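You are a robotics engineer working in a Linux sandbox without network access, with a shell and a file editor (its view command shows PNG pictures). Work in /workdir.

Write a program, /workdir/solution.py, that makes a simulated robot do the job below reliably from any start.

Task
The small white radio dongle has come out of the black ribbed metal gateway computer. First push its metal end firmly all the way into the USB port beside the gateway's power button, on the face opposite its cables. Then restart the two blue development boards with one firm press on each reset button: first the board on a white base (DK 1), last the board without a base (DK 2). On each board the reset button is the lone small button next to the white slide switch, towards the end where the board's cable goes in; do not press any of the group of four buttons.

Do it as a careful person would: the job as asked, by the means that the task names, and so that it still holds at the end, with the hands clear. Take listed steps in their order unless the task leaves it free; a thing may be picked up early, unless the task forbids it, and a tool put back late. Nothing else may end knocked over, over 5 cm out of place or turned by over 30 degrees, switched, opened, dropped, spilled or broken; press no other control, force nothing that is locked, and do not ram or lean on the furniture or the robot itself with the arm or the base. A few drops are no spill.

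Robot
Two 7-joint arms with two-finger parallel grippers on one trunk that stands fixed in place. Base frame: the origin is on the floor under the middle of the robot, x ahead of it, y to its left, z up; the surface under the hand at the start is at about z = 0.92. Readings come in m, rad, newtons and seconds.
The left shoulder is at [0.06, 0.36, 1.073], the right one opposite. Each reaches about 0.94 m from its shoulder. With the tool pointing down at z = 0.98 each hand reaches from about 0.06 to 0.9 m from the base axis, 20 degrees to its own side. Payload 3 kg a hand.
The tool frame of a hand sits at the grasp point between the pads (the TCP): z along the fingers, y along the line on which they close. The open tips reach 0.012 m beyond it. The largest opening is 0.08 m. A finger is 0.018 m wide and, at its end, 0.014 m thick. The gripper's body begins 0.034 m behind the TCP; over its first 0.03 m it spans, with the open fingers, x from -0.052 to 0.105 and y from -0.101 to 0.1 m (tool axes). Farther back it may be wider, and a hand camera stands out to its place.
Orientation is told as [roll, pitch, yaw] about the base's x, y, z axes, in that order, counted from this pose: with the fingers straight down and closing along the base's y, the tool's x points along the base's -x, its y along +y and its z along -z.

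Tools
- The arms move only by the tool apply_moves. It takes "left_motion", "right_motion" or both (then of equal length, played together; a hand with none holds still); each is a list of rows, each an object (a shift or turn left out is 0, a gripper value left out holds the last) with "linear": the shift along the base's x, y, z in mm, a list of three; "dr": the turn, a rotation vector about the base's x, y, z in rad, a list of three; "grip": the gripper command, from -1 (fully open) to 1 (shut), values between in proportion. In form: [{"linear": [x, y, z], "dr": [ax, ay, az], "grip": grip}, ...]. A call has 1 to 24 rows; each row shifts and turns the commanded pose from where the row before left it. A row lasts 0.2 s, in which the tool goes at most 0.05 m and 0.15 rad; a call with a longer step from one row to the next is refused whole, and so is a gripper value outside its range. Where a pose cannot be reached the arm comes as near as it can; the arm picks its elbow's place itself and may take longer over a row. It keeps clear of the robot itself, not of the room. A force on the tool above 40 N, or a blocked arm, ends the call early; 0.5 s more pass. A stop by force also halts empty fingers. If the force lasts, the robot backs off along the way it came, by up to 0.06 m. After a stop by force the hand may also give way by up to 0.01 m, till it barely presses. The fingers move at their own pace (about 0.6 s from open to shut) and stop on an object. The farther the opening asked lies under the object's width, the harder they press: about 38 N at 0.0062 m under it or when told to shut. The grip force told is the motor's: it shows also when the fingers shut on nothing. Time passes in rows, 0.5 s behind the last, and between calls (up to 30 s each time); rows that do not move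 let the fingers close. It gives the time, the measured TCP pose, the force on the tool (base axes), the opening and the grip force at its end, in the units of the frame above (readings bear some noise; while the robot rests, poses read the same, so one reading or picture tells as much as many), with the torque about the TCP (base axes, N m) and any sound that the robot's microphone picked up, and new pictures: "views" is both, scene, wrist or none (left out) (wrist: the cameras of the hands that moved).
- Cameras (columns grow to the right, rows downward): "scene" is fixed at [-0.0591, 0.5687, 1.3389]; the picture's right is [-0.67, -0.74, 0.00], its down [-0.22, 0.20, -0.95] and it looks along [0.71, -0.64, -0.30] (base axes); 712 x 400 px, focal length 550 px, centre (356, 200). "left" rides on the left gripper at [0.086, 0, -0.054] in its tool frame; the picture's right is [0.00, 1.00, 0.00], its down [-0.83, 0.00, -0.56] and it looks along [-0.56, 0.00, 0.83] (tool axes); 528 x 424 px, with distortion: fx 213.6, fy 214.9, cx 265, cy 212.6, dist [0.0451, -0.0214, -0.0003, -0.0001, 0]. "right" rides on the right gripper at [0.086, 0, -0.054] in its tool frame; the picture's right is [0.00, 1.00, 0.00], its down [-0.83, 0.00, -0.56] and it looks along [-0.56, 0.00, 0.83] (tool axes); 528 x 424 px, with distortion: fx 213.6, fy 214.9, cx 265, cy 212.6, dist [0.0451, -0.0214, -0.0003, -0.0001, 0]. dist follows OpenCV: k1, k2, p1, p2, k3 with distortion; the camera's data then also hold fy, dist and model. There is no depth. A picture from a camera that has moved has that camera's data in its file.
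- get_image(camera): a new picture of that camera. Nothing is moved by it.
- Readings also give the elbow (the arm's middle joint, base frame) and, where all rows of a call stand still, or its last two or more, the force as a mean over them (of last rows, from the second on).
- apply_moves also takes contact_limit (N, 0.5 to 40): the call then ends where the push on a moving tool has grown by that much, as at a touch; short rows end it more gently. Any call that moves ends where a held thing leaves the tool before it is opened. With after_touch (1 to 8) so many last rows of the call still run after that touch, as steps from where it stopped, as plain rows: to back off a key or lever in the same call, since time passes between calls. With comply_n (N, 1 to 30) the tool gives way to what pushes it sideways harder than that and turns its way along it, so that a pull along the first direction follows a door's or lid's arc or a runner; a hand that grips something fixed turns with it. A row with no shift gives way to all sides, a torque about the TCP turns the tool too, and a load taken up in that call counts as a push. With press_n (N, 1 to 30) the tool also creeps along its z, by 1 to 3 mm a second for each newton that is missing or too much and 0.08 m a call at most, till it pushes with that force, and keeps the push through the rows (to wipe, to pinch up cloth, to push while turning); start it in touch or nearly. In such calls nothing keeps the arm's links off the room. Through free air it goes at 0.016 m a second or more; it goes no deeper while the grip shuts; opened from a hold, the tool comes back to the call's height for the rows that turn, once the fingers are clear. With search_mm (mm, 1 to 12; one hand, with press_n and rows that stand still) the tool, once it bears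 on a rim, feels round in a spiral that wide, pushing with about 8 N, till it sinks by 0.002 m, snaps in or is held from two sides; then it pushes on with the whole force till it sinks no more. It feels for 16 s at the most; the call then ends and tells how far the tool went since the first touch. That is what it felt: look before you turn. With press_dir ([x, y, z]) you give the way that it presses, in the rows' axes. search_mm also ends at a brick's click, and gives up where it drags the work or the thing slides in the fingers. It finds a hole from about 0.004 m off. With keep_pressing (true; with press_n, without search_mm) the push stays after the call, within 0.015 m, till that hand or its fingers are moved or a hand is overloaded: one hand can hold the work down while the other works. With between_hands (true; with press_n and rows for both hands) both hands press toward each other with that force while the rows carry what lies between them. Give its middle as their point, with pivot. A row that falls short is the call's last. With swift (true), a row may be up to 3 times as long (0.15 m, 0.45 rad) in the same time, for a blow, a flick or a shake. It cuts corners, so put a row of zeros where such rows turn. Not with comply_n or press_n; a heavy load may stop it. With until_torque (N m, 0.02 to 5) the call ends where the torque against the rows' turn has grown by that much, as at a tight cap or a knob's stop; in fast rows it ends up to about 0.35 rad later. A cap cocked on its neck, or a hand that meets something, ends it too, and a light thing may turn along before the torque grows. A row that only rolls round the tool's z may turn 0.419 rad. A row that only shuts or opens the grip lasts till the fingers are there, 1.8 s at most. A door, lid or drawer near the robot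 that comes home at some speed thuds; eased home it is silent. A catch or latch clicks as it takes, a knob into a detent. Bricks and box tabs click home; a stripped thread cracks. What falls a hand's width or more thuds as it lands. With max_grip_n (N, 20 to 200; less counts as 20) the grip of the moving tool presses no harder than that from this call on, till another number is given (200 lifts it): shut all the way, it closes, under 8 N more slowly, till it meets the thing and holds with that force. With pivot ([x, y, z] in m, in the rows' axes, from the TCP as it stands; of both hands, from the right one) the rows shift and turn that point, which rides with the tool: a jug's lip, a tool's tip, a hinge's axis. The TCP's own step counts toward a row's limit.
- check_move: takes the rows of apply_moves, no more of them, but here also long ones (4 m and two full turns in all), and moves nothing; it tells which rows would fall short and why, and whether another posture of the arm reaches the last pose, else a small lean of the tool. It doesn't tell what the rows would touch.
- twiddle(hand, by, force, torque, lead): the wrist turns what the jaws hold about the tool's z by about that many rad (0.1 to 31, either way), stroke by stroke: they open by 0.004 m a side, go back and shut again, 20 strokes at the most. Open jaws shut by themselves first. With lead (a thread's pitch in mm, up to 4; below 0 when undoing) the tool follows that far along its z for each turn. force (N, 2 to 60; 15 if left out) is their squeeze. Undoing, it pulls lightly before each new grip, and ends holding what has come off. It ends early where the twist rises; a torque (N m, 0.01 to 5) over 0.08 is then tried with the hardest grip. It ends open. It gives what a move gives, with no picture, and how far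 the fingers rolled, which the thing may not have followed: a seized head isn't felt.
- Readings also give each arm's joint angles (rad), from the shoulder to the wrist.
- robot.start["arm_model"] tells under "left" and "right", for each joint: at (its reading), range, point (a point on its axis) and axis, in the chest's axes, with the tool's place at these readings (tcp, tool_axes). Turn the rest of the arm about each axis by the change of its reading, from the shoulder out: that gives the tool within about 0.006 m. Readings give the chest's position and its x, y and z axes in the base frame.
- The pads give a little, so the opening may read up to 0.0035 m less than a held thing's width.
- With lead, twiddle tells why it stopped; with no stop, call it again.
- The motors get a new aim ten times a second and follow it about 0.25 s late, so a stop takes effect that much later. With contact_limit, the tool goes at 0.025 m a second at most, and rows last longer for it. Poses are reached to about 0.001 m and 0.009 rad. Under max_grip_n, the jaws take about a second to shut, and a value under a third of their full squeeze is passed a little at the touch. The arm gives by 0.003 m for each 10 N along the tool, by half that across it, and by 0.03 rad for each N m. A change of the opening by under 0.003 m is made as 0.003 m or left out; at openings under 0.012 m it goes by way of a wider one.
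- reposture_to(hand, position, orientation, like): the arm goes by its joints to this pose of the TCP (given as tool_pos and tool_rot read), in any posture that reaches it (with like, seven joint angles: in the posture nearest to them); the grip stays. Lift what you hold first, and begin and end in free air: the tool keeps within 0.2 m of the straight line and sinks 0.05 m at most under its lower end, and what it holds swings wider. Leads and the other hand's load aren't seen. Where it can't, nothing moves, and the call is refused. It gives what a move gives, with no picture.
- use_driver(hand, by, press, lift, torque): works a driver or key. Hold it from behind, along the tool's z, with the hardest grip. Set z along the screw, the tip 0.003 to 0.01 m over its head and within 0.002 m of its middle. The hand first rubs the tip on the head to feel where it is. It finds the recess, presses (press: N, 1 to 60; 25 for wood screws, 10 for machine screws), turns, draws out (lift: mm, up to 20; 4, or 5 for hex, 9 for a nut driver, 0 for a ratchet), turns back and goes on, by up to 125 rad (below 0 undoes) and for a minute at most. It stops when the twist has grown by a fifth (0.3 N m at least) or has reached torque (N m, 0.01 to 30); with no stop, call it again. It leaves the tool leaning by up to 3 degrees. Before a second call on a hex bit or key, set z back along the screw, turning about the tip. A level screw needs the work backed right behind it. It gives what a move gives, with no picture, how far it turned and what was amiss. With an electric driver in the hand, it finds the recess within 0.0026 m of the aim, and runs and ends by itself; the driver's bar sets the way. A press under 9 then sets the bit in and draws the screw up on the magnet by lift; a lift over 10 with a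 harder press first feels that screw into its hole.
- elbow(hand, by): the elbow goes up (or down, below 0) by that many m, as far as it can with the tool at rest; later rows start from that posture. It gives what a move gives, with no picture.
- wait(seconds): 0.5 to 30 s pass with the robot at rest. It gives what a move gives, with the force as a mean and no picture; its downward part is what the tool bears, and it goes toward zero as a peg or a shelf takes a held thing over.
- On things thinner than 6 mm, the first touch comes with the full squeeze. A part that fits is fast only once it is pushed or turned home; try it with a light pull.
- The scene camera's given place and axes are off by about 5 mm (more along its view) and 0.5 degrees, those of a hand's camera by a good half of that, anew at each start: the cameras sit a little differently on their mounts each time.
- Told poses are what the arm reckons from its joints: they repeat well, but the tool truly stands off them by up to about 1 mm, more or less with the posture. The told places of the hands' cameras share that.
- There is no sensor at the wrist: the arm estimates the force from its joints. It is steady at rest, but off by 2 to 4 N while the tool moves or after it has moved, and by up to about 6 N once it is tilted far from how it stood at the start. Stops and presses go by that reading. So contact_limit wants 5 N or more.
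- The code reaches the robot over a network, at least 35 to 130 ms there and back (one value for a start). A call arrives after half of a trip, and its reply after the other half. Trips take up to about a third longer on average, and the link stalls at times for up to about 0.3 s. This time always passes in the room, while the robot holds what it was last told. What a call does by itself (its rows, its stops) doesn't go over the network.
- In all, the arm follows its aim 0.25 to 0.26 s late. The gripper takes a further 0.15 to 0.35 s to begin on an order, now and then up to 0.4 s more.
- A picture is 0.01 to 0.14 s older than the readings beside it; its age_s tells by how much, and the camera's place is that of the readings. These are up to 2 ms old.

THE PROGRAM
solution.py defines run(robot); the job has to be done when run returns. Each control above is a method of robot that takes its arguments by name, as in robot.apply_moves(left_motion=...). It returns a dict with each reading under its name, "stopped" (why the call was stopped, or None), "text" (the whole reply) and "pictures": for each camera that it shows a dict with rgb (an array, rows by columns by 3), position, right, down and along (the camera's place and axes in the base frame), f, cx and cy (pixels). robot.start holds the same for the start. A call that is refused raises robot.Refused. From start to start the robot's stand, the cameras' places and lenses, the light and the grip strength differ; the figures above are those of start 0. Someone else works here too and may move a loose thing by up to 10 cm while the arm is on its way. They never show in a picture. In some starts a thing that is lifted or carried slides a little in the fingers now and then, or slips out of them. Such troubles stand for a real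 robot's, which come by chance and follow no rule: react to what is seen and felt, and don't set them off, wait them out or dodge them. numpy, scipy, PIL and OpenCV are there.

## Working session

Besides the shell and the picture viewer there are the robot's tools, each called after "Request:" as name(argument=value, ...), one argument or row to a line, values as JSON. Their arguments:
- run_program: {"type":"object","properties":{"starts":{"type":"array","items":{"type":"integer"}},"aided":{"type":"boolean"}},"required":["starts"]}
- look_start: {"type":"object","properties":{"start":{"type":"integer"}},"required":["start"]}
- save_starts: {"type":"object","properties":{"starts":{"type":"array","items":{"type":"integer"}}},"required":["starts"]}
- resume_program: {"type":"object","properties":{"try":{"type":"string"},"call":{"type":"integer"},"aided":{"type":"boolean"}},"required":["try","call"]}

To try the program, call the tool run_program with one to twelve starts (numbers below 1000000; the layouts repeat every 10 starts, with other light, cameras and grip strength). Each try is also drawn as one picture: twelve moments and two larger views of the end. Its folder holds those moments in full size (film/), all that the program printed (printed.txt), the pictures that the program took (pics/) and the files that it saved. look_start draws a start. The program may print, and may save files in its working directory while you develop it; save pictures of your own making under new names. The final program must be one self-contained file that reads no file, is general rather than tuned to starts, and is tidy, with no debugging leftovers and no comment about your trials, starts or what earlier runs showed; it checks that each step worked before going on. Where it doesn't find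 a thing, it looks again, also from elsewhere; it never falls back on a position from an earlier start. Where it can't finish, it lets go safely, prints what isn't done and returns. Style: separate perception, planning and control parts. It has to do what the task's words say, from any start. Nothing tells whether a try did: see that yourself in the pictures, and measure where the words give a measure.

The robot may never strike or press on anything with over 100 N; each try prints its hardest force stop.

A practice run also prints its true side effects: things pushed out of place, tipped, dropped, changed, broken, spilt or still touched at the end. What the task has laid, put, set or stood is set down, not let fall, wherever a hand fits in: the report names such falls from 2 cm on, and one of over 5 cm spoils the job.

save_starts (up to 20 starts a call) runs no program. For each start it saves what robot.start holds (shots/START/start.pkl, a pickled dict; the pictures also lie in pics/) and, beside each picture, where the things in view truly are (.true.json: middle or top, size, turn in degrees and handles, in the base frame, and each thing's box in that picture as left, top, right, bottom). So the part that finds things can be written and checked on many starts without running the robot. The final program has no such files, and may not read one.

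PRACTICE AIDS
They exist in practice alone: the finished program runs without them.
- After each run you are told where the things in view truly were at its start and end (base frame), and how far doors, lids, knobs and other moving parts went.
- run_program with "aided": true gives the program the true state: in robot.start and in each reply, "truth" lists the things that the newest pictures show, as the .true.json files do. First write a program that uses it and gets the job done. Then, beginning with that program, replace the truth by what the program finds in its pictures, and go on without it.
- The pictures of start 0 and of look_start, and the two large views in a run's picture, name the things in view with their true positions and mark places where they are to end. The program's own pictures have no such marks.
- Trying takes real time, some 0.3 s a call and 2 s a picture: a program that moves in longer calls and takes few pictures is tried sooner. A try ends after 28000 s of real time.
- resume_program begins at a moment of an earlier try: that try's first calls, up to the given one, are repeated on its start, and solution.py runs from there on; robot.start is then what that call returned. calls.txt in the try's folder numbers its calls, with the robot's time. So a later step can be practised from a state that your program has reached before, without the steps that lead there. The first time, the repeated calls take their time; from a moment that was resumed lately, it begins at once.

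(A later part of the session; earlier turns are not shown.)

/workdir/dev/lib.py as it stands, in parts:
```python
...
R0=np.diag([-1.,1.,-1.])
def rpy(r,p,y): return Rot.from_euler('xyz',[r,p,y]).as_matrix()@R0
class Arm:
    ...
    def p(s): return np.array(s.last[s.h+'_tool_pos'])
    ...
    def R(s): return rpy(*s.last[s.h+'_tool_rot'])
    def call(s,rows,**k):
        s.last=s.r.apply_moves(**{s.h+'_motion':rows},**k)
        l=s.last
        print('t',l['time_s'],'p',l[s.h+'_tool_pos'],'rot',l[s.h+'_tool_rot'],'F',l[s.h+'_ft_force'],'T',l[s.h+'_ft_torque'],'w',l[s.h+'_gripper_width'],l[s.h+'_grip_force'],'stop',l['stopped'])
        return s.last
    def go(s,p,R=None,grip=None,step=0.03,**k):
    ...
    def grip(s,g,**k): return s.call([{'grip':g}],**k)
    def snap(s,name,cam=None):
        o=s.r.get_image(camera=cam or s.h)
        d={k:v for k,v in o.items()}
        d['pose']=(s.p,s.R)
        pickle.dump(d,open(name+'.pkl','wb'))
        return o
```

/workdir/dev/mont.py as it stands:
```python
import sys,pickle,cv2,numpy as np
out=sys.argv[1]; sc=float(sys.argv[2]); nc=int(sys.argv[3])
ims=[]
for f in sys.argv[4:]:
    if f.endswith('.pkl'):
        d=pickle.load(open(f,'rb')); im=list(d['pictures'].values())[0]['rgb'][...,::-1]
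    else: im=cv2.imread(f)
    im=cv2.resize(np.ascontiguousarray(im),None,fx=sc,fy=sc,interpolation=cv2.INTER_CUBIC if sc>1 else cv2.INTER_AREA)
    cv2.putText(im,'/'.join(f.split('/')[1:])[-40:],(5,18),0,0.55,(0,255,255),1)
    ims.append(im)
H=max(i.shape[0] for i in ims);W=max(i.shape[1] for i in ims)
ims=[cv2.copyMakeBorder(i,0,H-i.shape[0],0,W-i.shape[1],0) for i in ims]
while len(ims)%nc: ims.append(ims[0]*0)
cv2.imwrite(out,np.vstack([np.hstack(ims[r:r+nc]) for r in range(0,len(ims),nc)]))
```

View /workdir/v1.png

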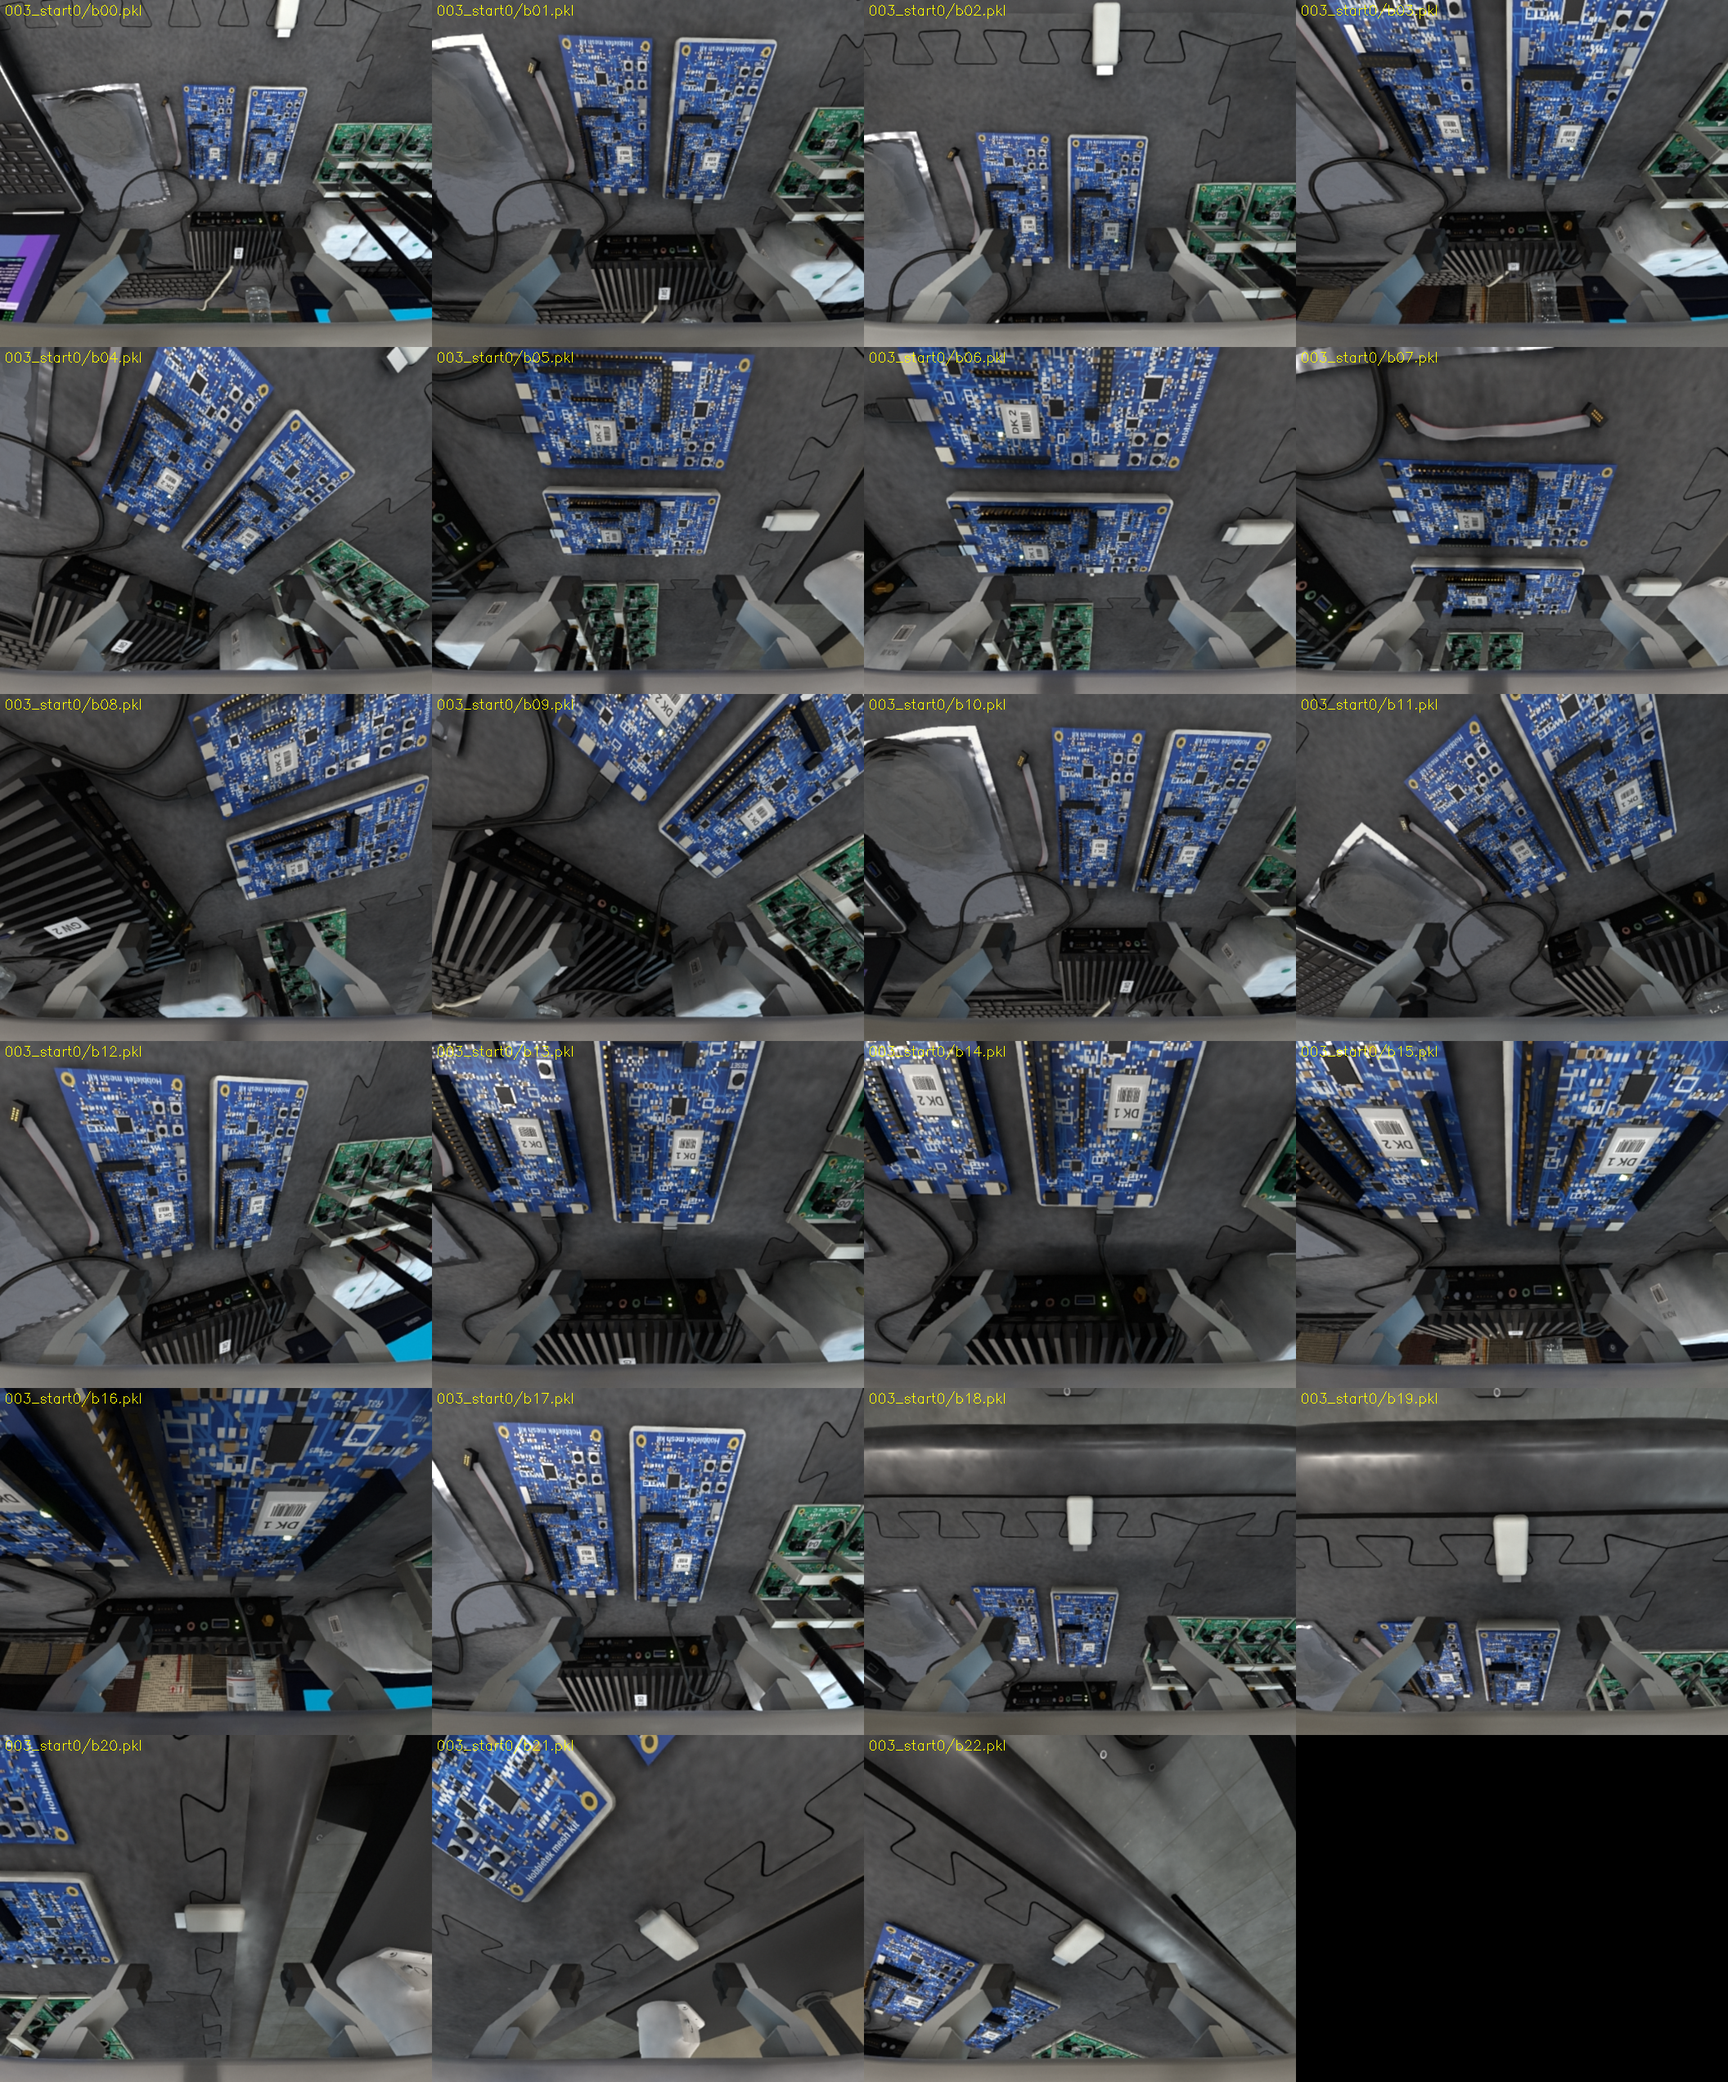

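```bash
cd /workdir; cat > dev/geo.py <<'EOF'
import numpy as np, cv2, pickle, glob
from scipy.spatial.transform import Rotation as Rot
from scipy.optimize import least_squares
class View:
    def __init__(s,pic,corr=None):
        s.pic=pic; s.rgb=pic['rgb']
        s.c0=np.array(pic['position'],float)
        M=np.array([pic['right'],pic['down'],pic['along']],float).T
        u,_,vt=np.linalg.svd(M); s.R0=u@vt
        s.f=np.array([pic['f'],pic.get('fy',pic['f'])]); s.pp=np.array([pic['cx'],pic['cy']]); s.d=np.array(pic.get('dist',[0]*5),float)
        s.set(np.zeros(6) if corr is None else corr)
    def set(s,x):
        s.c=s.c0+s.R0@x[:3]; s.R=s.R0@Rot.from_rotvec(x[3:6]).as_matrix()
    def proj(s,P):
        q=(np.asarray(P,float)-s.c)@s.R
        x=q[...,0]/q[...,2]; y=q[...,1]/q[...,2]
        k1,k2,p1,p2,k3=s.d; r2=x*x+y*y; r2c=np.minimum(r2,3.0); g=1+k1*r2c+k2*r2c**2+k3*r2c**3
        xd=x*g+2*p1*x*y+p2*(r2+2*x*x); yd=y*g+p1*(r2+2*y*y)+2*p2*x*y
        uv=np.stack([xd,yd],-1)*s.f+s.pp
        uv[q[...,2]<=1e-3]=-1e4
        return uv
    def ray(s,uv):
        uv=np.asarray(uv,float); K=np.array([[s.f[0],0,s.pp[0]],[0,s.f[1],s.pp[1]],[0,0,1]])
        n=cv2.undistortPointsIter(uv.reshape(-1,1,2),K,s.d,None,None,(3,30,1e-9)).reshape(uv.shape)
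        d=np.concatenate([n,np.ones(n.shape[:-1]+(1,))],-1)@s.R.T
        return d/np.linalg.norm(d,axis=-1,keepdims=True)
    def onz(s,uv,z):
        d=s.ray(uv); return s.c+d*((z-s.c[2])/d[...,2:3])
    def ortho(s,o,ex,ey,w,h,res):
        j,i=np.meshgrid(np.arange(w),np.arange(h))
        P=np.asarray(o)+res*(j[...,None]*np.asarray(ex)+i[...,None]*np.asarray(ey))
        uv=s.proj(P).astype(np.float32)
        return cv2.remap(s.rgb,uv[...,0],uv[...,1],cv2.INTER_CUBIC),uv
def load(f,cam='right'):
    d=pickle.load(open(f,'rb')); v=View(d['pictures'][cam]); v.truth=d.get('truth'); v.pose=d.get('pose'); return v
def tri(views,uvs):
    A=np.zeros((3,3));b=np.zeros(3)
    for v,uv in zip(views,uvs):
        d=v.ray(uv); M=np.eye(3)-np.outer(d,d); A+=M;b+=M@v.c
    return np.linalg.solve(A,b)
OFF={0:(0,0),1:(-.1,-.1),2:(-.05,-.1),3:(-.05,-.05)}
def off(start):
    return np.array(list(OFF[start%10%4])+[0])
EOF
cat > dev/ba.py <<'EOF'
import sys; sys.path.insert(0,'dev')
from geo import *
np.set_printoptions(precision=3,suppress=True,linewidth=150)
def tracks(V,o,ref=0):
    res=0.0005; O=o+[0.48,-0.08,0.925]; ims=[]
    for v in V:
        im,uv=v.ortho(O,[0,1,0],[1,0,0],380,360,res)
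        ok=(uv[...,0]>4)&(uv[...,0]<523)&(uv[...,1]>4)&(uv[...,1]<272)
        g=im[...,0].astype(np.float32); g=cv2.GaussianBlur(g,(0,0),0.8)-cv2.GaussianBlur(g,(0,0),5)
        ims.append((g,ok,uv,im))
    g0,ok0,uv0,im0=ims[ref]
    blue=cv2.blur(((im0[...,2].astype(int)-im0[...,0])>30).astype(np.float32),(15,15))>0.5
    pts=cv2.goodFeaturesToTrack(g0,300,0.03,8,mask=(blue&ok0).astype(np.uint8)).reshape(-1,2).astype(int)
    r=8;S=22;obs=[]
    for k,(x,y) in enumerate(pts):
        if min(x,y)<r+S or x>=380-r-S or y>=360-r-S: continue
        T=g0[y-r:y+r+1,x-r:x+r+1]
        for i,(g,ok,uv,_) in enumerate(ims):
            m=cv2.matchTemplate(g[y-r-S:y+r+S+1,x-r-S:x+r+S+1],T,cv2.TM_CCOEFF_NORMED)
            _,mx,_,(a,b)=cv2.minMaxLoc(m)
            if mx<0.8 or a in(0,2*S) or b in (0,2*S): continue
            if not ok[y+b-S-r:y+b-S+r+1,x+a-S-r:x+a-S+r+1].all(): continue
            sp=lambda l,c,rr:(l-rr)/(2*(l-2*c+rr))
            xx=x+a-S+sp(*m[b,a-1:a+2]); yy=y+b-S+sp(*m[b-1:b+2,a])
            obs.append((k,i,*V[i].proj(O+res*np.array([yy,xx,0]))))
    return np.array(obs)
def ba(V,obs,intr=False,perview=0,verbose=True):
    cnt=np.bincount(obs[:,0].astype(int)); obs=obs[cnt[obs[:,0].astype(int)]>=min(3,len(V))]
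    ks,ki=np.unique(obs[:,0].astype(int),return_inverse=True); vi=obs[:,1].astype(int); uv=obs[:,2:]
    f0=V[0].f.copy();pp0=V[0].pp.copy();d0=V[0].d.copy();w=np.ones(len(obs))
    def res(x,ret=False):
        D=np.zeros((len(obs),3));C=D.copy()
        for i,v in enumerate(V):
            xx=x[:6]*1e-3
            if perview: xx=xx+x[11+6*i:17+6*i]*1e-3
            v.set(xx)
            if intr: v.f=f0*(1+x[6]*1e-3); v.pp=pp0+x[7:9]; v.d=d0+[x[9]*1e-3,x[10]*1e-3,0,0,0]
            m=vi==i
            if m.any(): D[m]=v.ray(uv[m]);C[m]=v.c
        M=(np.eye(3)-D[:,:,None]*D[:,None,:])
        A=np.zeros((len(ks),3,3));b=np.zeros((len(ks),3))
        np.add.at(A,ki,M*w[:,None,None]);np.add.at(b,ki,(M@C[...,None])[...,0]*w[:,None])
        P=np.linalg.solve(A+1e-9*np.eye(3),b[...,None])[...,0]
        e=np.zeros((len(obs),2))
        for i,v in enumerate(V):
            m=vi==i
            if m.any(): e[m]=v.proj(P[ki[m]])-uv[m]
        if ret: return e,P
        return np.r_[(e*np.sqrt(w)[:,None]).ravel()/0.3,x[:3]/3,x[3:6]/5,x[6:11]/10,x[11:]/(perview or 1)]
    x=np.zeros(11+(6*len(V) if perview else 0))
    for it in range(5):
        x=least_squares(res,x,max_nfev=4,diff_step=None).x
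        e,P=res(x,True); n=np.linalg.norm(e,axis=1); s=max(np.median(n),0.1); w=1/(1+(n/(2*s))**2)**2
    if verbose: print('n',len(obs),'med',round(np.median(n),3),'x',x[:11])
    if perview and verbose: print(x[11:].reshape(-1,6).std(0))
    res(x)
    return x,P
if __name__=='__main__':
  for st in (0,1,2):
    fs=sorted(glob.glob(f'runs/003_start{st}/b*.pkl'))
    for name,idx,kw in [('all',[1,0,2,3,4,5,6,7,8,9,10,11,12,17],{}),('intr',[1,0,2,3,4,5,6,7,8,9,10,11,12,17],dict(intr=True)),('pv',[1,0,2,3,4,5,6,7,8,9,10,11,12,17],dict(perview=0.2,intr=True)),('few',[1,2,3,5,11],{}),('few2',[1,0,4,12,10],{})]:
        V=[load(fs[i]) for i in idx]
        obs=tracks(V,off(st))
        print(st,name,end=' '); x,P=ba(V,obs,**kw)
        z=P[:,2]; y=P[:,1]-off(st)[1]; print('   z',np.median(z[y<0.008]).round(5),np.median(z[y>0.012]).round(5))
        if name=='all': np.save(f'dev/corr{st}.npy',x[:6]*1e-3)
EOF
time python3 dev/ba.py
```

```text
0 all n 3177 med 0.261 x [ 0.381 -1.705 -4.584  3.656  3.272  6.639  0.     0.     0.     0.     0.   ]
   z 0.92485 0.93197
0 intr n 3177 med 0.241 x [ 0.337 -1.646 -4.528  3.144  0.255  6.331  0.995 -0.791  0.233 -6.015  2.723]
   z 0.92485 0.93188
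0 pv n 3177 med 0.086 x [ 0.345 -2.085 -4.207  3.975  1.78   5.658  0.005 -0.404 -0.379 -0.427  0.297]
[0.119 0.117 0.069 0.023 0.033 0.061]
   z 0.92447 0.9315
0 few n 1191 med 0.133 x [ 0.246 -1.569 -4.235  6.269  4.233  4.476  0.     0.     0.     0.     0.   ]
   z 0.92432 0.93119
0 few2 n 1424 med 0.097 x [ 0.854 -1.786 -5.43   4.385  1.598  8.781  0.     0.     0.     0.     0.   ]
   z 0.92546 0.93258
1 all n 3129 med 0.212 x [ 2.269  0.924  2.763 -5.09   2.621  0.854  0.     0.     0.     0.     0.   ]
   z 0.92472 0.93169
1 intr n 3129 med 0.193 x [ 2.196  0.988  2.564 -3.475  0.444  0.903  1.709 -0.635 -0.226  4.388 -3.376]
   z 0.92475 0.93165
1 pv n 3129 med 0.103 x [ 2.269  0.808  2.771 -3.474  0.896  0.598  0.371 -0.42  -0.434  0.227 -0.128]
[0.084 0.108 0.108 0.016 0.035 0.048]
   z 0.92449 0.93145
1 few n 1176 med 0.093 x [ 2.337  0.759  2.806 -6.569  2.325  0.033  0.     0.     0.     0.     0.   ]
   z 0.92499 0.93183
1 few2 n 1422 med 0.115 x [ 2.42   1.053  3.232 -2.708  1.831  7.221  0.     0.     0.     0.     0.   ]
   z 0.92402 0.93177
2 all n 3083 med 0.295 x [ 1.092  0.779  3.956  0.745 -2.275 -2.345  0.     0.     0.     0.     0.   ]
   z 0.92316 0.93026
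2 intr n 3083 med 0.266 x [ 1.233  0.586  4.835  8.165 -1.165 -2.037 -4.998  0.484 -1.969  1.082 -0.205]
   z 0.92311 0.93033
2 pv n 3083 med 0.091 x [ 0.621  0.977  4.036  3.862 -0.827 -0.589 -0.616 -0.34  -0.817  2.924 -1.22 ]
[0.191 0.135 0.127 0.026 0.073 0.136]
   z 0.92376 0.93076
2 few n 1161 med 0.112 x [ 1.539  1.951  3.265  3.15  -6.41  -2.61   0.     0.     0.     0.     0.   ]
   z 0.92537 0.93161
2 few2 n 1416 med 0.112 x [ 0.329  0.489  5.043  1.85   2.261 -4.515  0.     0.     0.     0.     0.   ]
   z 0.92114 0.92833
real	0m26.963s
user	0m40.068s
sys	0m0.779s
```

```bash
cd /workdir; cat > dev/o1.py <<'EOF'
import sys; sys.path.insert(0,'dev')
from geo import *
def grid(im,o1,o2,res,step=0.005):
    im=np.ascontiguousarray(im); h,w=im.shape[:2]
    for j in range(w):
        v=o1[0]+o1[1]*j*res
        if abs(v/step-round(v/step))<res/step/2+1e-9:
            cv2.line(im,(j,0),(j,8),(255,255,0),1); cv2.line(im,(j,h-8),(j,h),(255,255,0),1)
            if round(v/step)%2==0: cv2.putText(im,'%d'%round(v*1000),(j-10,20),0,0.35,(255,255,0),1)
    for i in range(h):
        v=o2[0]+o2[1]*i*res
        if abs(v/step-round(v/step))<res/step/2+1e-9:
            cv2.line(im,(0,i),(8,i),(255,255,0),1); cv2.line(im,(w-8,i),(w,i),(255,255,0),1)
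            if round(v/step)%2==0: cv2.putText(im,'%d'%round(v*1000),(10,i+4),0,0.35,(255,255,0),1)
    return im
def gam(im,g=0.5): return (255*(im/255.)**g).astype(np.uint8)
if __name__=='__main__':
    fs=sorted(glob.glob('runs/003_start0/b*.pkl')); c=np.array([0.345,-2.085,-4.207,3.975,1.78,5.658])*1e-3
    V=[load(f) for f in fs]; [v.set(c) for v in V]
    r=0.00015
    rows=[]
    for z in (0.9268,):
        rows.append(np.hstack([grid(V[i].ortho([0.40,0.02,z],[0,1,0],[1,0,0],400,450,r)[0],(0.02,1),(0.40,1),r) for i in (2,18,19,20,21)]))
    r=0.00018
    rows.append(np.hstack([grid(gam(V[i].ortho([0.711,0.1,0.975],[0,-1,0],[0,0,-1],666,330,r)[0]),(0.1,-1),(0.975,-1),r) for i in (13,14,15)]+[np.zeros((330,2,3),np.uint8)]))
    rows.append(np.hstack([grid(gam(V[i].ortho([0.711,0.1,0.975],[0,-1,0],[0,0,-1],666,330,r)[0]),(0.1,-1),(0.975,-1),r) for i in (16,4,9)]+[np.zeros((330,2,3),np.uint8)]))
    r=0.00015
    rows.append(np.hstack([grid(V[i].ortho([0.51,0.045,z],[1,0,0],[0,1,0],666,330,r)[0],(0.51,1),(0.045,1),r) for i,z in ((3,0.934),(6,0.934),(17,0.934))]+[np.zeros((330,2,3),np.uint8)]))
    rows.append(np.hstack([grid(V[i].ortho([0.51,-0.025,z],[1,0,0],[0,1,0],666,330,r)[0],(0.51,1),(-0.025,1),r) for i,z in ((3,0.927),(6,0.927),(7,0.927))]+[np.zeros((330,2,3),np.uint8)]))
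    cv2.imwrite('v1.png',np.vstack(rows)[...,::-1])
EOF
python3 dev/o1.py
```

```text
(no output)
```

View /workdir/v1.png

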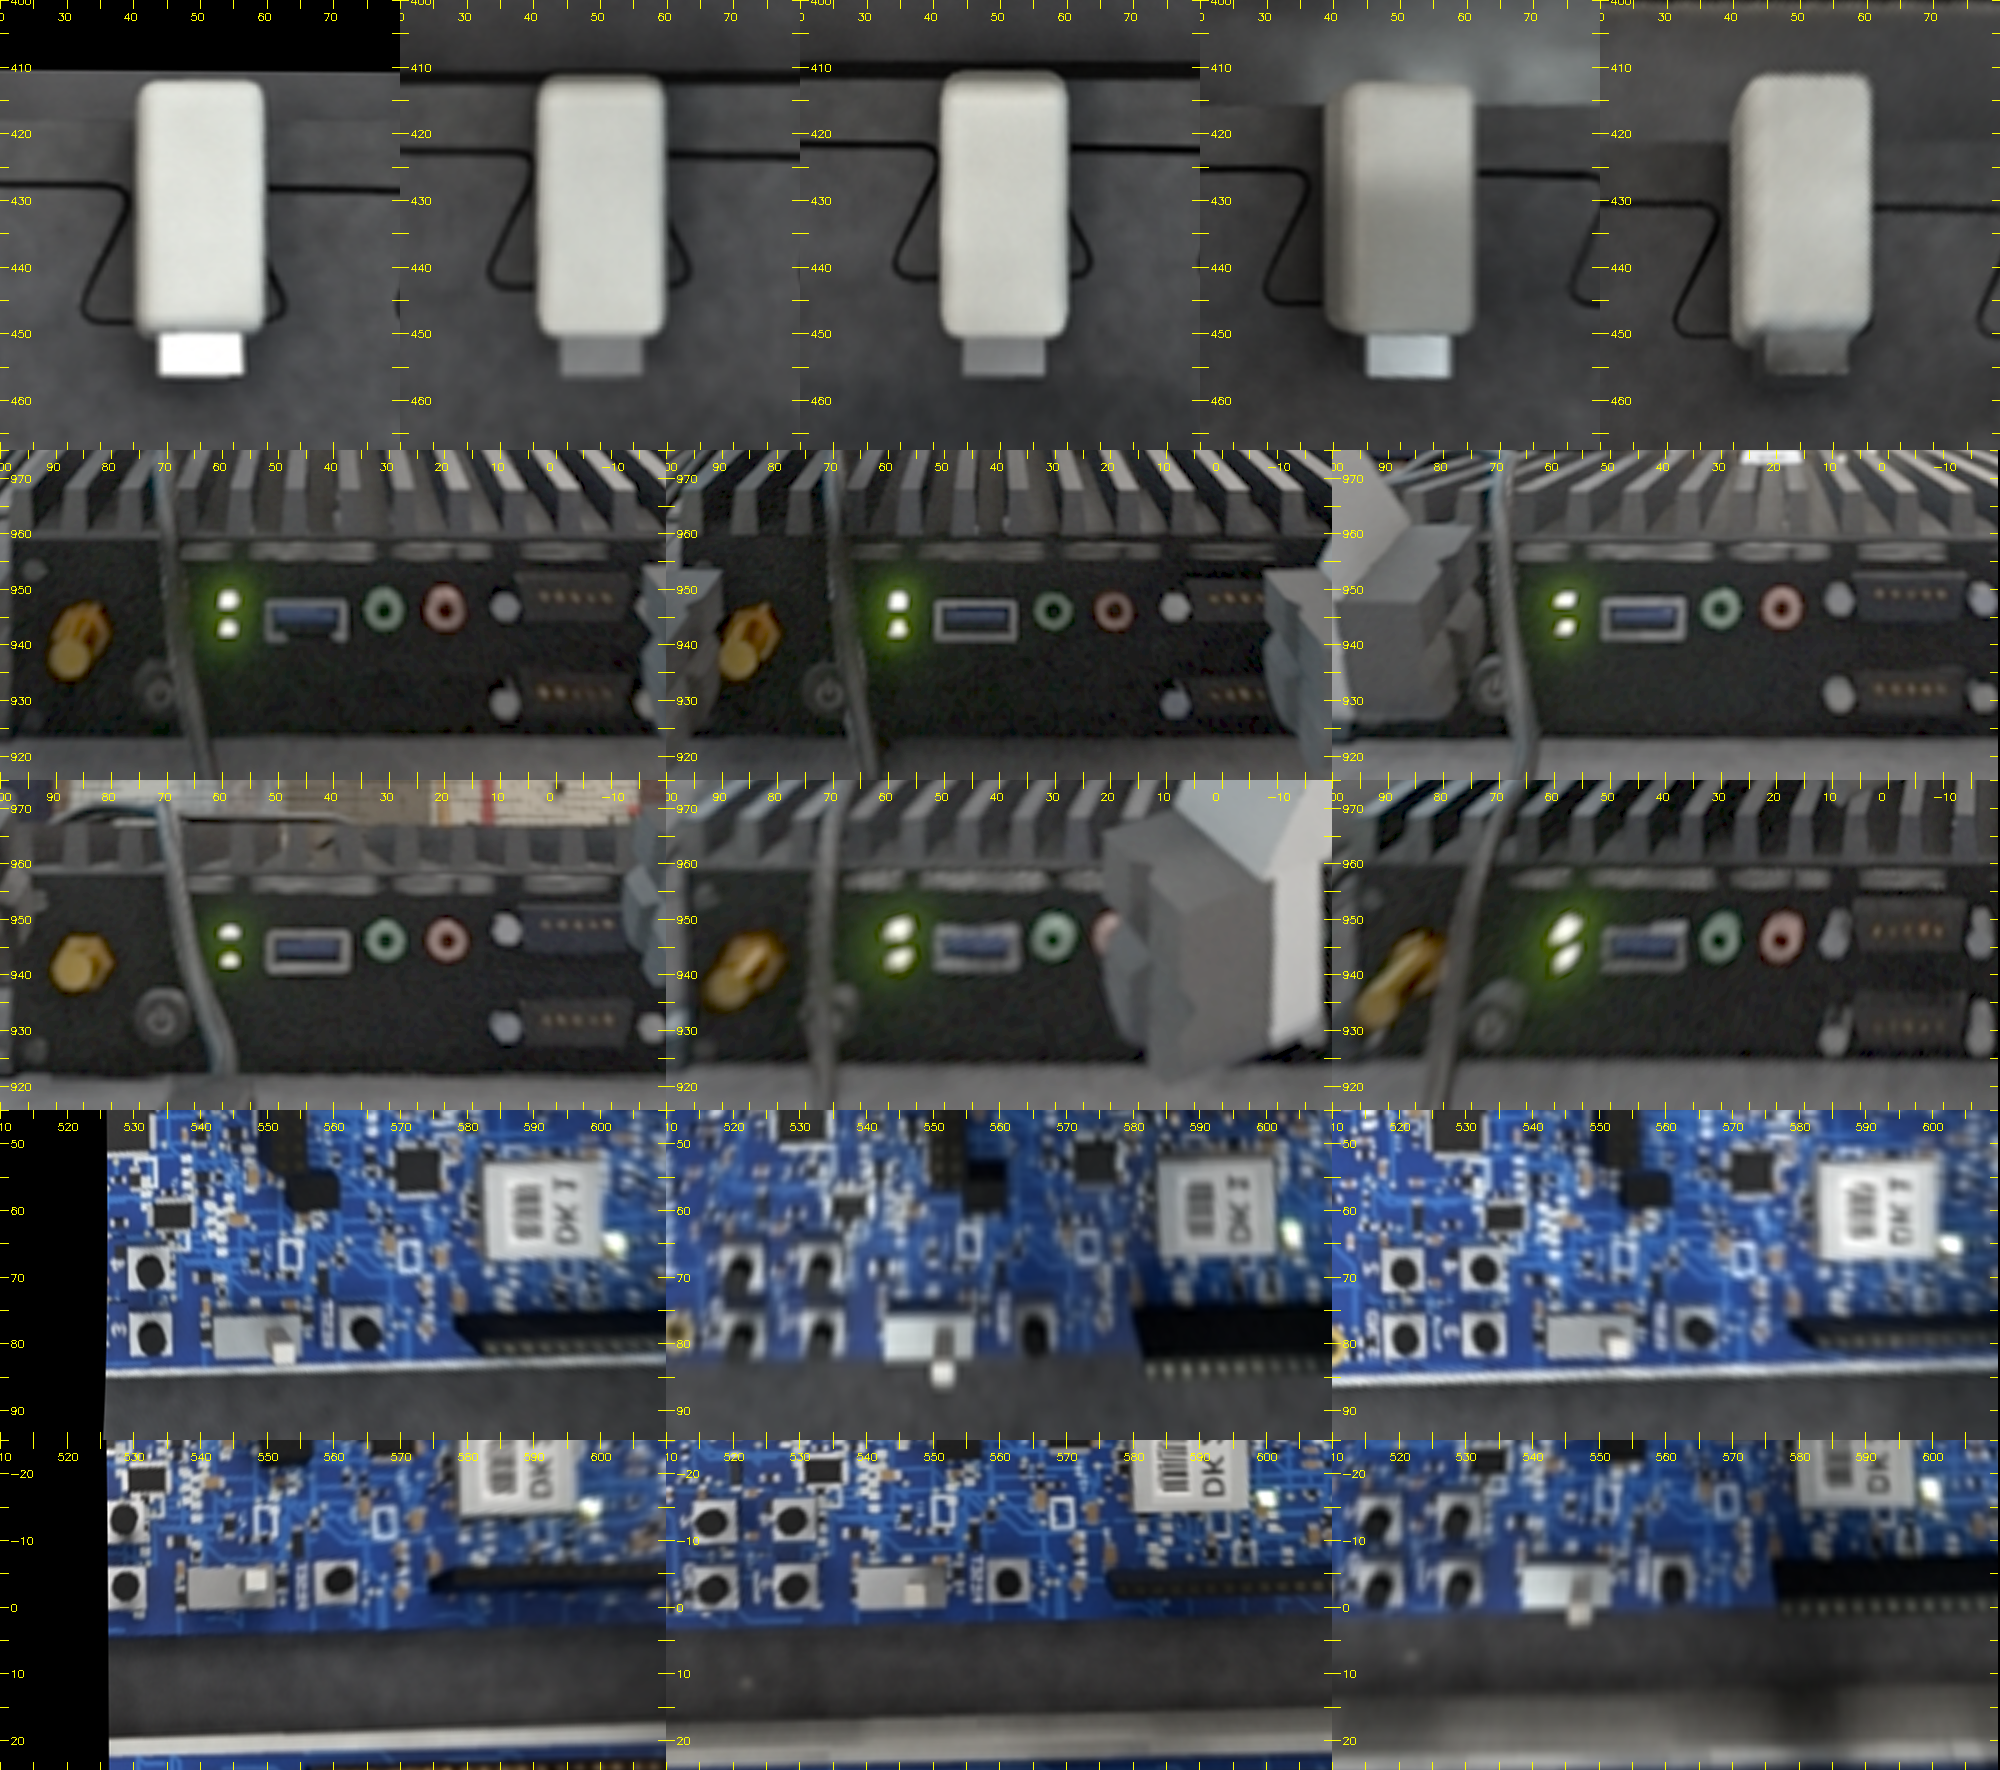

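```bash
cd /workdir; cat >> dev/lib.py <<'EOF'
def things(o):
    t=o.get('truth',[]); return t['things'] if isinstance(t,dict) else t
def thing(o,name):
    l=[t for t in things(o) if t['name']==name]
    return l[0] if l else None
def show(o,*names):
    for t in things(o):
        if any(n in t['name'] for n in names): print('   TRUE',t['name'],t['centre'],t.get('yaw'),t.get('tilt'),t.get('now'))
def extra(o):
    print('   EXTRA',[l for l in o['text'].split('\n') if not l.startswith(('left','right_','chest','time_s','right joints'))])
EOF
cat dev/lib.py > solution.py; cat >> solution.py <<'EOF'
def run(robot):
    a=Arm(robot,'right')
    o=np.array(thing(robot.start,'radio dongle')['centre'])-[0.431,0.05,0.924]; o[2]=0
    a.go(o+[0.47,-0.05,1.2],rpy(0,0,0))
    a.go(o+[0.428,0.05,0.98],rpy(0,0,0),grip=0)
    d=thing(a.snap('c0'),'radio dongle'); print(d)
    c=np.array(d['centre'])
    a.go([c[0]-0.003,c[1],0.945],rpy(0,0,0))
    a.go([c[0]-0.003,c[1],0.925],rpy(0,0,0),contact_limit=5); extra(a.last)
    zt=a.p[2]
    a.go([c[0]-0.003,c[1],0.933],rpy(0,0,0))
    a.grip(1); extra(a.last)
    show(a.snap('c1'),'dongle')
    g=a.p; Rg=a.R
    a.go(g+[0,0,0.06]); show(a.snap('c2'),'dongle')
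    port=o+[0.711,0.044,0.9445]
    tip=np.array([0.0255+0.003,0,0.9245-g[2]])
    a.go(port-tip+[-0.03,0,0.03],Rg); show(a.snap('c3'),'dongle')
    a.go(port-tip+[-0.02,0,0.0],Rg); show(a.snap('c4'),'dongle','board plug','board cable')
    a.go(port-tip+[-0.005,0,0.0],Rg); show(a.snap('c5'),'dongle','board plug','board cable')
    a.go(port-tip+[0.012,0,0.0],Rg,contact_limit=8,step=0.002); extra(a.last); show(a.snap('c6'),'dongle','gateway','board plug','board cable')
    a.call([{}]*10,press_n=20,press_dir=[1,0,0]); extra(a.last); show(a.snap('c7'),'dongle','gateway','board plug','board cable')
    a.snap('s7','scene')
    a.grip(0.3); show(a.snap('c8'),'dongle','gateway','board plug','board cable')
    a.go(a.p+[-0.005,0,0.04]); show(a.snap('c9'),'dongle','gateway','board plug','board cable')
EOF
```

```text
(no output)
```

Request:
run_program(
  starts=[3],
  aided=true,
)

```text
start 3: the program ran to its end; ended at 22 s after 25 calls; force stops 0; side effects: none; picture: runs/004_start3/film.png
truly, at the start (base frame, m): radio dongle middle [0.381, 0.0, 0.924], turned -90.0 degrees; left board reset button middle [0.515, 0.028, 0.934], slid to -0.0 (shut 0.0, open 0.001); antenna middle [0.594, 0.271, 1.053], turned -90.0 degrees; antenna middle [0.593, 0.219, 1.052], turned -90.0 degrees; antenna middle [0.543, 0.271, 1.052], turned -90.0 degrees; antenna middle [0.543, 0.22, 1.052], turned -90.0 degrees; antenna middle [0.593, 0.168, 1.052], turned -90.0 degrees; antenna middle [0.542, 0.168, 1.053], turned -90.0 degrees; antenna middle [0.592, 0.116, 1.053], turned -90.0 degrees; pack 02 battery plug middle [0.522, 0.378, 1.032], turned -179.0 degrees; antenna middle [0.542, 0.117, 1.052], turned -90.0 degrees; battery lead middle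 [0.621, 0.291, 0.96]; battery lead middle [0.629, 0.21, 0.958]; battery lead middle [0.623, 0.163, 0.964]; battery lead middle [0.514, 0.368, 0.997]; battery pack middle [0.68, 0.262, 0.949], turned -90.0 degrees
truly, at the end (base frame, m): radio dongle middle [0.416, 0.004, 0.924], turned -106.0 degrees; gateway front port middle [0.674, -0.005, 0.944], turned -91.0 degrees; left board reset button middle [0.515, 0.028, 0.934], slid to -0.0 (shut 0.0, open 0.001); gateway power button middle [0.673, 0.021, 0.932], slid to -0.0 (shut 0.0, open 0.002); board plug middle [0.604, 0.004, 0.932], turned 88.0 degrees; board cable middle [0.731, 0.032, 0.954]; gateway computer middle [0.73, -0.034, 0.943], turned -91.0 degrees; board plug middle [0.598, -0.078, 0.925], turned 88.0 degrees; antenna middle [0.594, 0.271, 1.053], turned -90.0 degrees; antenna middle [0.593, 0.219, 1.052], turned -90.0 degrees; antenna middle [0.543, 0.271, 1.052], turned -90.0 degrees; antenna middle [0.543, 0.22, 1.052], turned -90.0 degrees; antenna middle [0.592, 0.116, 1.053], turned -90.0 degrees; battery pack middle [0.682, 0.135, 0.949], turned -90.0 degrees; antenna middle [0.593, 0.168, 1.052], turned -90.0 degrees; uplink plug middle [0.808, -0.039, 0.948], turned 89.0 degrees
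truly, parts that move: left board reset button slides from 0 (shut) to 1 (open) mm: -0 at the start, -0 to -0 on the way, -0 at the end; left board second button slides from 0 (shut) to 1 (open) mm: -0 at the start, -0 to -0 on the way, -0 at the end; left board send button slides from 0 (shut) to 1 (open) mm: -0 at the start, -0 to -0 on the way, -0 at the end; left board fourth button slides from 0 (shut) to 1 (open) mm: -0 at the start, -0 to -0 on the way, -0 at the end; left board third button slides from 0 (shut) to 1 (open) mm: -0 at the start, -0 to -0 on the way, -0 at the end; left board switch slides from 0 (shut) to 5 (open) mm: 5 at the start, 5 to 5 on the way, 5 at the end; right board reset button slides from 0 (shut) to 1 (open) mm: -0 at the start, -0 to -0 on the way, -0 at the end; right board switch slides from 0 (shut) to 5 (open) mm: 5 at the start, 5 to 5 on the way, 5 at the end
.726, 0.031, 0.954] None None None
t 14.1 p [0.6274, -0.0067, 0.9541] rot [-0.005, -0.005, 0.0] F [-1.2, -0.4, -1.7] T [-0.03, -0.05, -0.12] w 0.0 22.8 stop None
   TRUE radio dongle [0.416, 0.004, 0.924] -106.0 90 None
   TRUE board plug [0.604, 0.004, 0.932] 88.0 90 None
   TRUE board plug [0.598, -0.078, 0.925] 88.0 90 None
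   TRUE board cable [0.726, 0.031, 0.954] None None None
t 16.6 p [0.6445, -0.0054, 0.9528] rot [-0.007, -0.014, 0.0] F [-1.6, -0.8, -0.3] T [-0.06, -0.09, -0.11] w 0.0 22.3 stop None
   EXTRA []
   TRUE radio dongle [0.416, 0.004, 0.924] -106.0 90 None
   TRUE gateway power button [0.661, 0.02, 0.932] None None -0.0
   TRUE board plug [0.604, 0.004, 0.932] 88.0 90 None
   TRUE gateway computer [0.718, -0.034, 0.943] -90.0 0 None
   TRUE board cable [0.726, 0.031, 0.954] None None None
   TRUE board plug [0.598, -0.078, 0.925] 88.0 90 None
t 19.3 p [0.663, -0.0034, 0.9541] rot [-0.007, -0.009, 0.0] F [-11.1, 1.0, 2.6] T [-0.04, 0.03, -0.2] w 0.0 22.6 stop None
   EXTRA []
   TRUE radio dongle [0.416, 0.004, 0.924] -106.0 90 None
   TRUE gateway power button [0.674, 0.022, 0.932] None None -0.0
   TRUE board plug [0.604, 0.004, 0.932] 88.0 90 None
   TRUE gateway computer [0.73, -0.033, 0.943] -91.0 0 None
   TRUE board cable [0.732, 0.032, 0.954] None None None
   TRUE board plug [0.598, -0.078, 0.925] 88.0 90 None
   TRUE keyboard plug [0.811, 0.037, 0.93] 89.0 90 None
t 21.1 p [0.6627, -0.0031, 0.9546] rot [-0.005, -0.009, -0.002] F [-2.9, 0.5, 0.4] T [0.06, -0.2, -0.17] w 0.0278 0.1 stop None
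   TRUE radio dongle [0.416, 0.004, 0.924] -106.0 90 None
   TRUE gateway front port [0.674, -0.005, 0.944] -91.0 90 None
   TRUE gateway power button [0.673, 0.021, 0.932] None None -0.0
   TRUE board plug [0.604, 0.004, 0.932] 88.0 90 None
   TRUE gateway computer [0.73, -0.034, 0.943] -91.0 0 None
   TRUE board cable [0.731, 0.034, 0.954] None None None
   TRUE board plug [0.598, -0.078, 0.925] 88.0 90 None
t 22.2 p [0.6618, -0.0058, 0.9926] rot [-0.007, -0.009, -0.001] F [-1.5, -0.5, 0.5] T [0.11, -0.1, -0.2] w 0.0281 0.1 stop None
   TRUE radio dongle [0.416, 0.004, 0.924] -106.0 90 None
   TRUE gateway front port [0.674, -0.005, 0.944] -91.0 90 None
   TRUE gateway power button [0.673, 0.021, 0.932] None None -0.0
   TRUE board plug [0.604, 0.004, 0.932] 88.0 90 None
   TRUE board cable [0.731, 0.032, 0.954] None None None
   TRUE gateway computer [0.73, -0.034, 0.943] -91.0 0 None
   TRUE board plug [0.598, -0.078, 0.925] 88.0 90 None
```

```bash
cd /workdir; R=runs/004_start3; head -22 $R/printed.txt; python3 dev/mont.py v1.png 1 4 $R/c*.pkl $R/s7.pkl
```

```text
t 1.8 p [0.4199, -0.1002, 1.1993] rot [-0.004, 0.0, -0.002] F [-0.1, -1.0, 0.7] T [0.21, -0.03, 0.02] w 0.08 0.1 stop None
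t 4.2 p [0.3776, -0.0001, 0.9808] rot [0.003, 0.002, 0.0] F [-1.6, -0.4, 0.8] T [0.03, -0.22, 0.0] w 0.04 0.0 stop None
{'name': 'radio dongle', 'centre': [0.381, 0.0, 0.924], 'size': [0.019, 0.009, 0.038], 'yaw': -90.0, 'tilt': 90, 'foot_top_z': [0.92, 0.929]}
t 5.3 p [0.3779, 0.0002, 0.945] rot [0.003, 0.002, 0.002] F [-0.7, -0.6, 0.6] T [0.01, -0.02, 0.07] w 0.04 0.1 stop None
t 6.8 p [0.3779, 0.0004, 0.9322] rot [0.003, 0.002, 0.0] F [-1.8, -0.1, 2.7] T [0.03, -0.08, -0.14] w 0.04 0.3 stop stopped in row 1 (right hand): the force on the tool changed by as much as was asked; the commanded pose now lies on the row's line, as far along as the tool got
   EXTRA ["stopped in row 1 (right hand): the force on the tool changed by as much as was asked; the commanded pose now lies on the row's line, as far along as the tool got"]
t 7.5 p [0.3782, -0.0006, 0.9337] rot [0.004, -0.007, 0.0] F [-1.4, -0.6, -0.6] T [0.19, -0.08, -0.16] w 0.04 0.2 stop None
t 8.8 p [0.3782, -0.0005, 0.9336] rot [-0.005, -0.007, 0.0] F [-0.7, -0.5, -0.1] T [0.21, -0.09, -0.23] w 0.0183 28.4 stop None
   EXTRA []
   TRUE radio dongle [0.381, -0.001, 0.925] -90.0 90 None
t 10.0 p [0.3779, -0.0007, 0.993] rot [-0.005, -0.005, 0.0] F [-0.2, -0.1, -0.8] T [0.04, 0.08, -0.22] w 0.0183 28.6 stop None
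   TRUE radio dongle [0.381, -0.001, 0.984] -90.0 90 None
t 11.7 p [0.5006, -0.0036, 0.9878] rot [-0.005, -0.005, 0.0] F [-0.3, -0.3, 0.9] T [-0.01, -0.03, -0.1] w 0.0 23.1 stop stopped in row 5 (right hand): the held thing left the tool; the commanded pose is now the measured one
   TRUE radio dongle [0.416, 0.004, 0.924] -106.0 90 None
t 13.2 p [0.6126, -0.0057, 0.9533] rot [-0.005, -0.004, 0.002] F [-0.2, -0.4, 0.0] T [0.03, -0.12, -0.18] w 0.0 22.6 stop None
   TRUE radio dongle [0.416, 0.004, 0.924] -106.0 90 None
   TRUE board plug [0.604, 0.004, 0.932] 88.0 90 None
   TRUE board plug [0.598, -0.078, 0.925] 88.0 90 None
   TRUE board cable [0.726, 0.031, 0.954] None None None
t 14.1 p [0.6274, -0.0067, 0.9541] rot [-0.005, -0.005, 0.0] F [-1.2, -0.4, -1.7] T [-0.03, -0.05, -0.12] w 0.0 22.8 stop None
   TRUE radio dongle [0.416, 0.004, 0.924] -106.0 90 None
   TRUE board plug [0.604, 0.004, 0.932] 88.0 90 None
```

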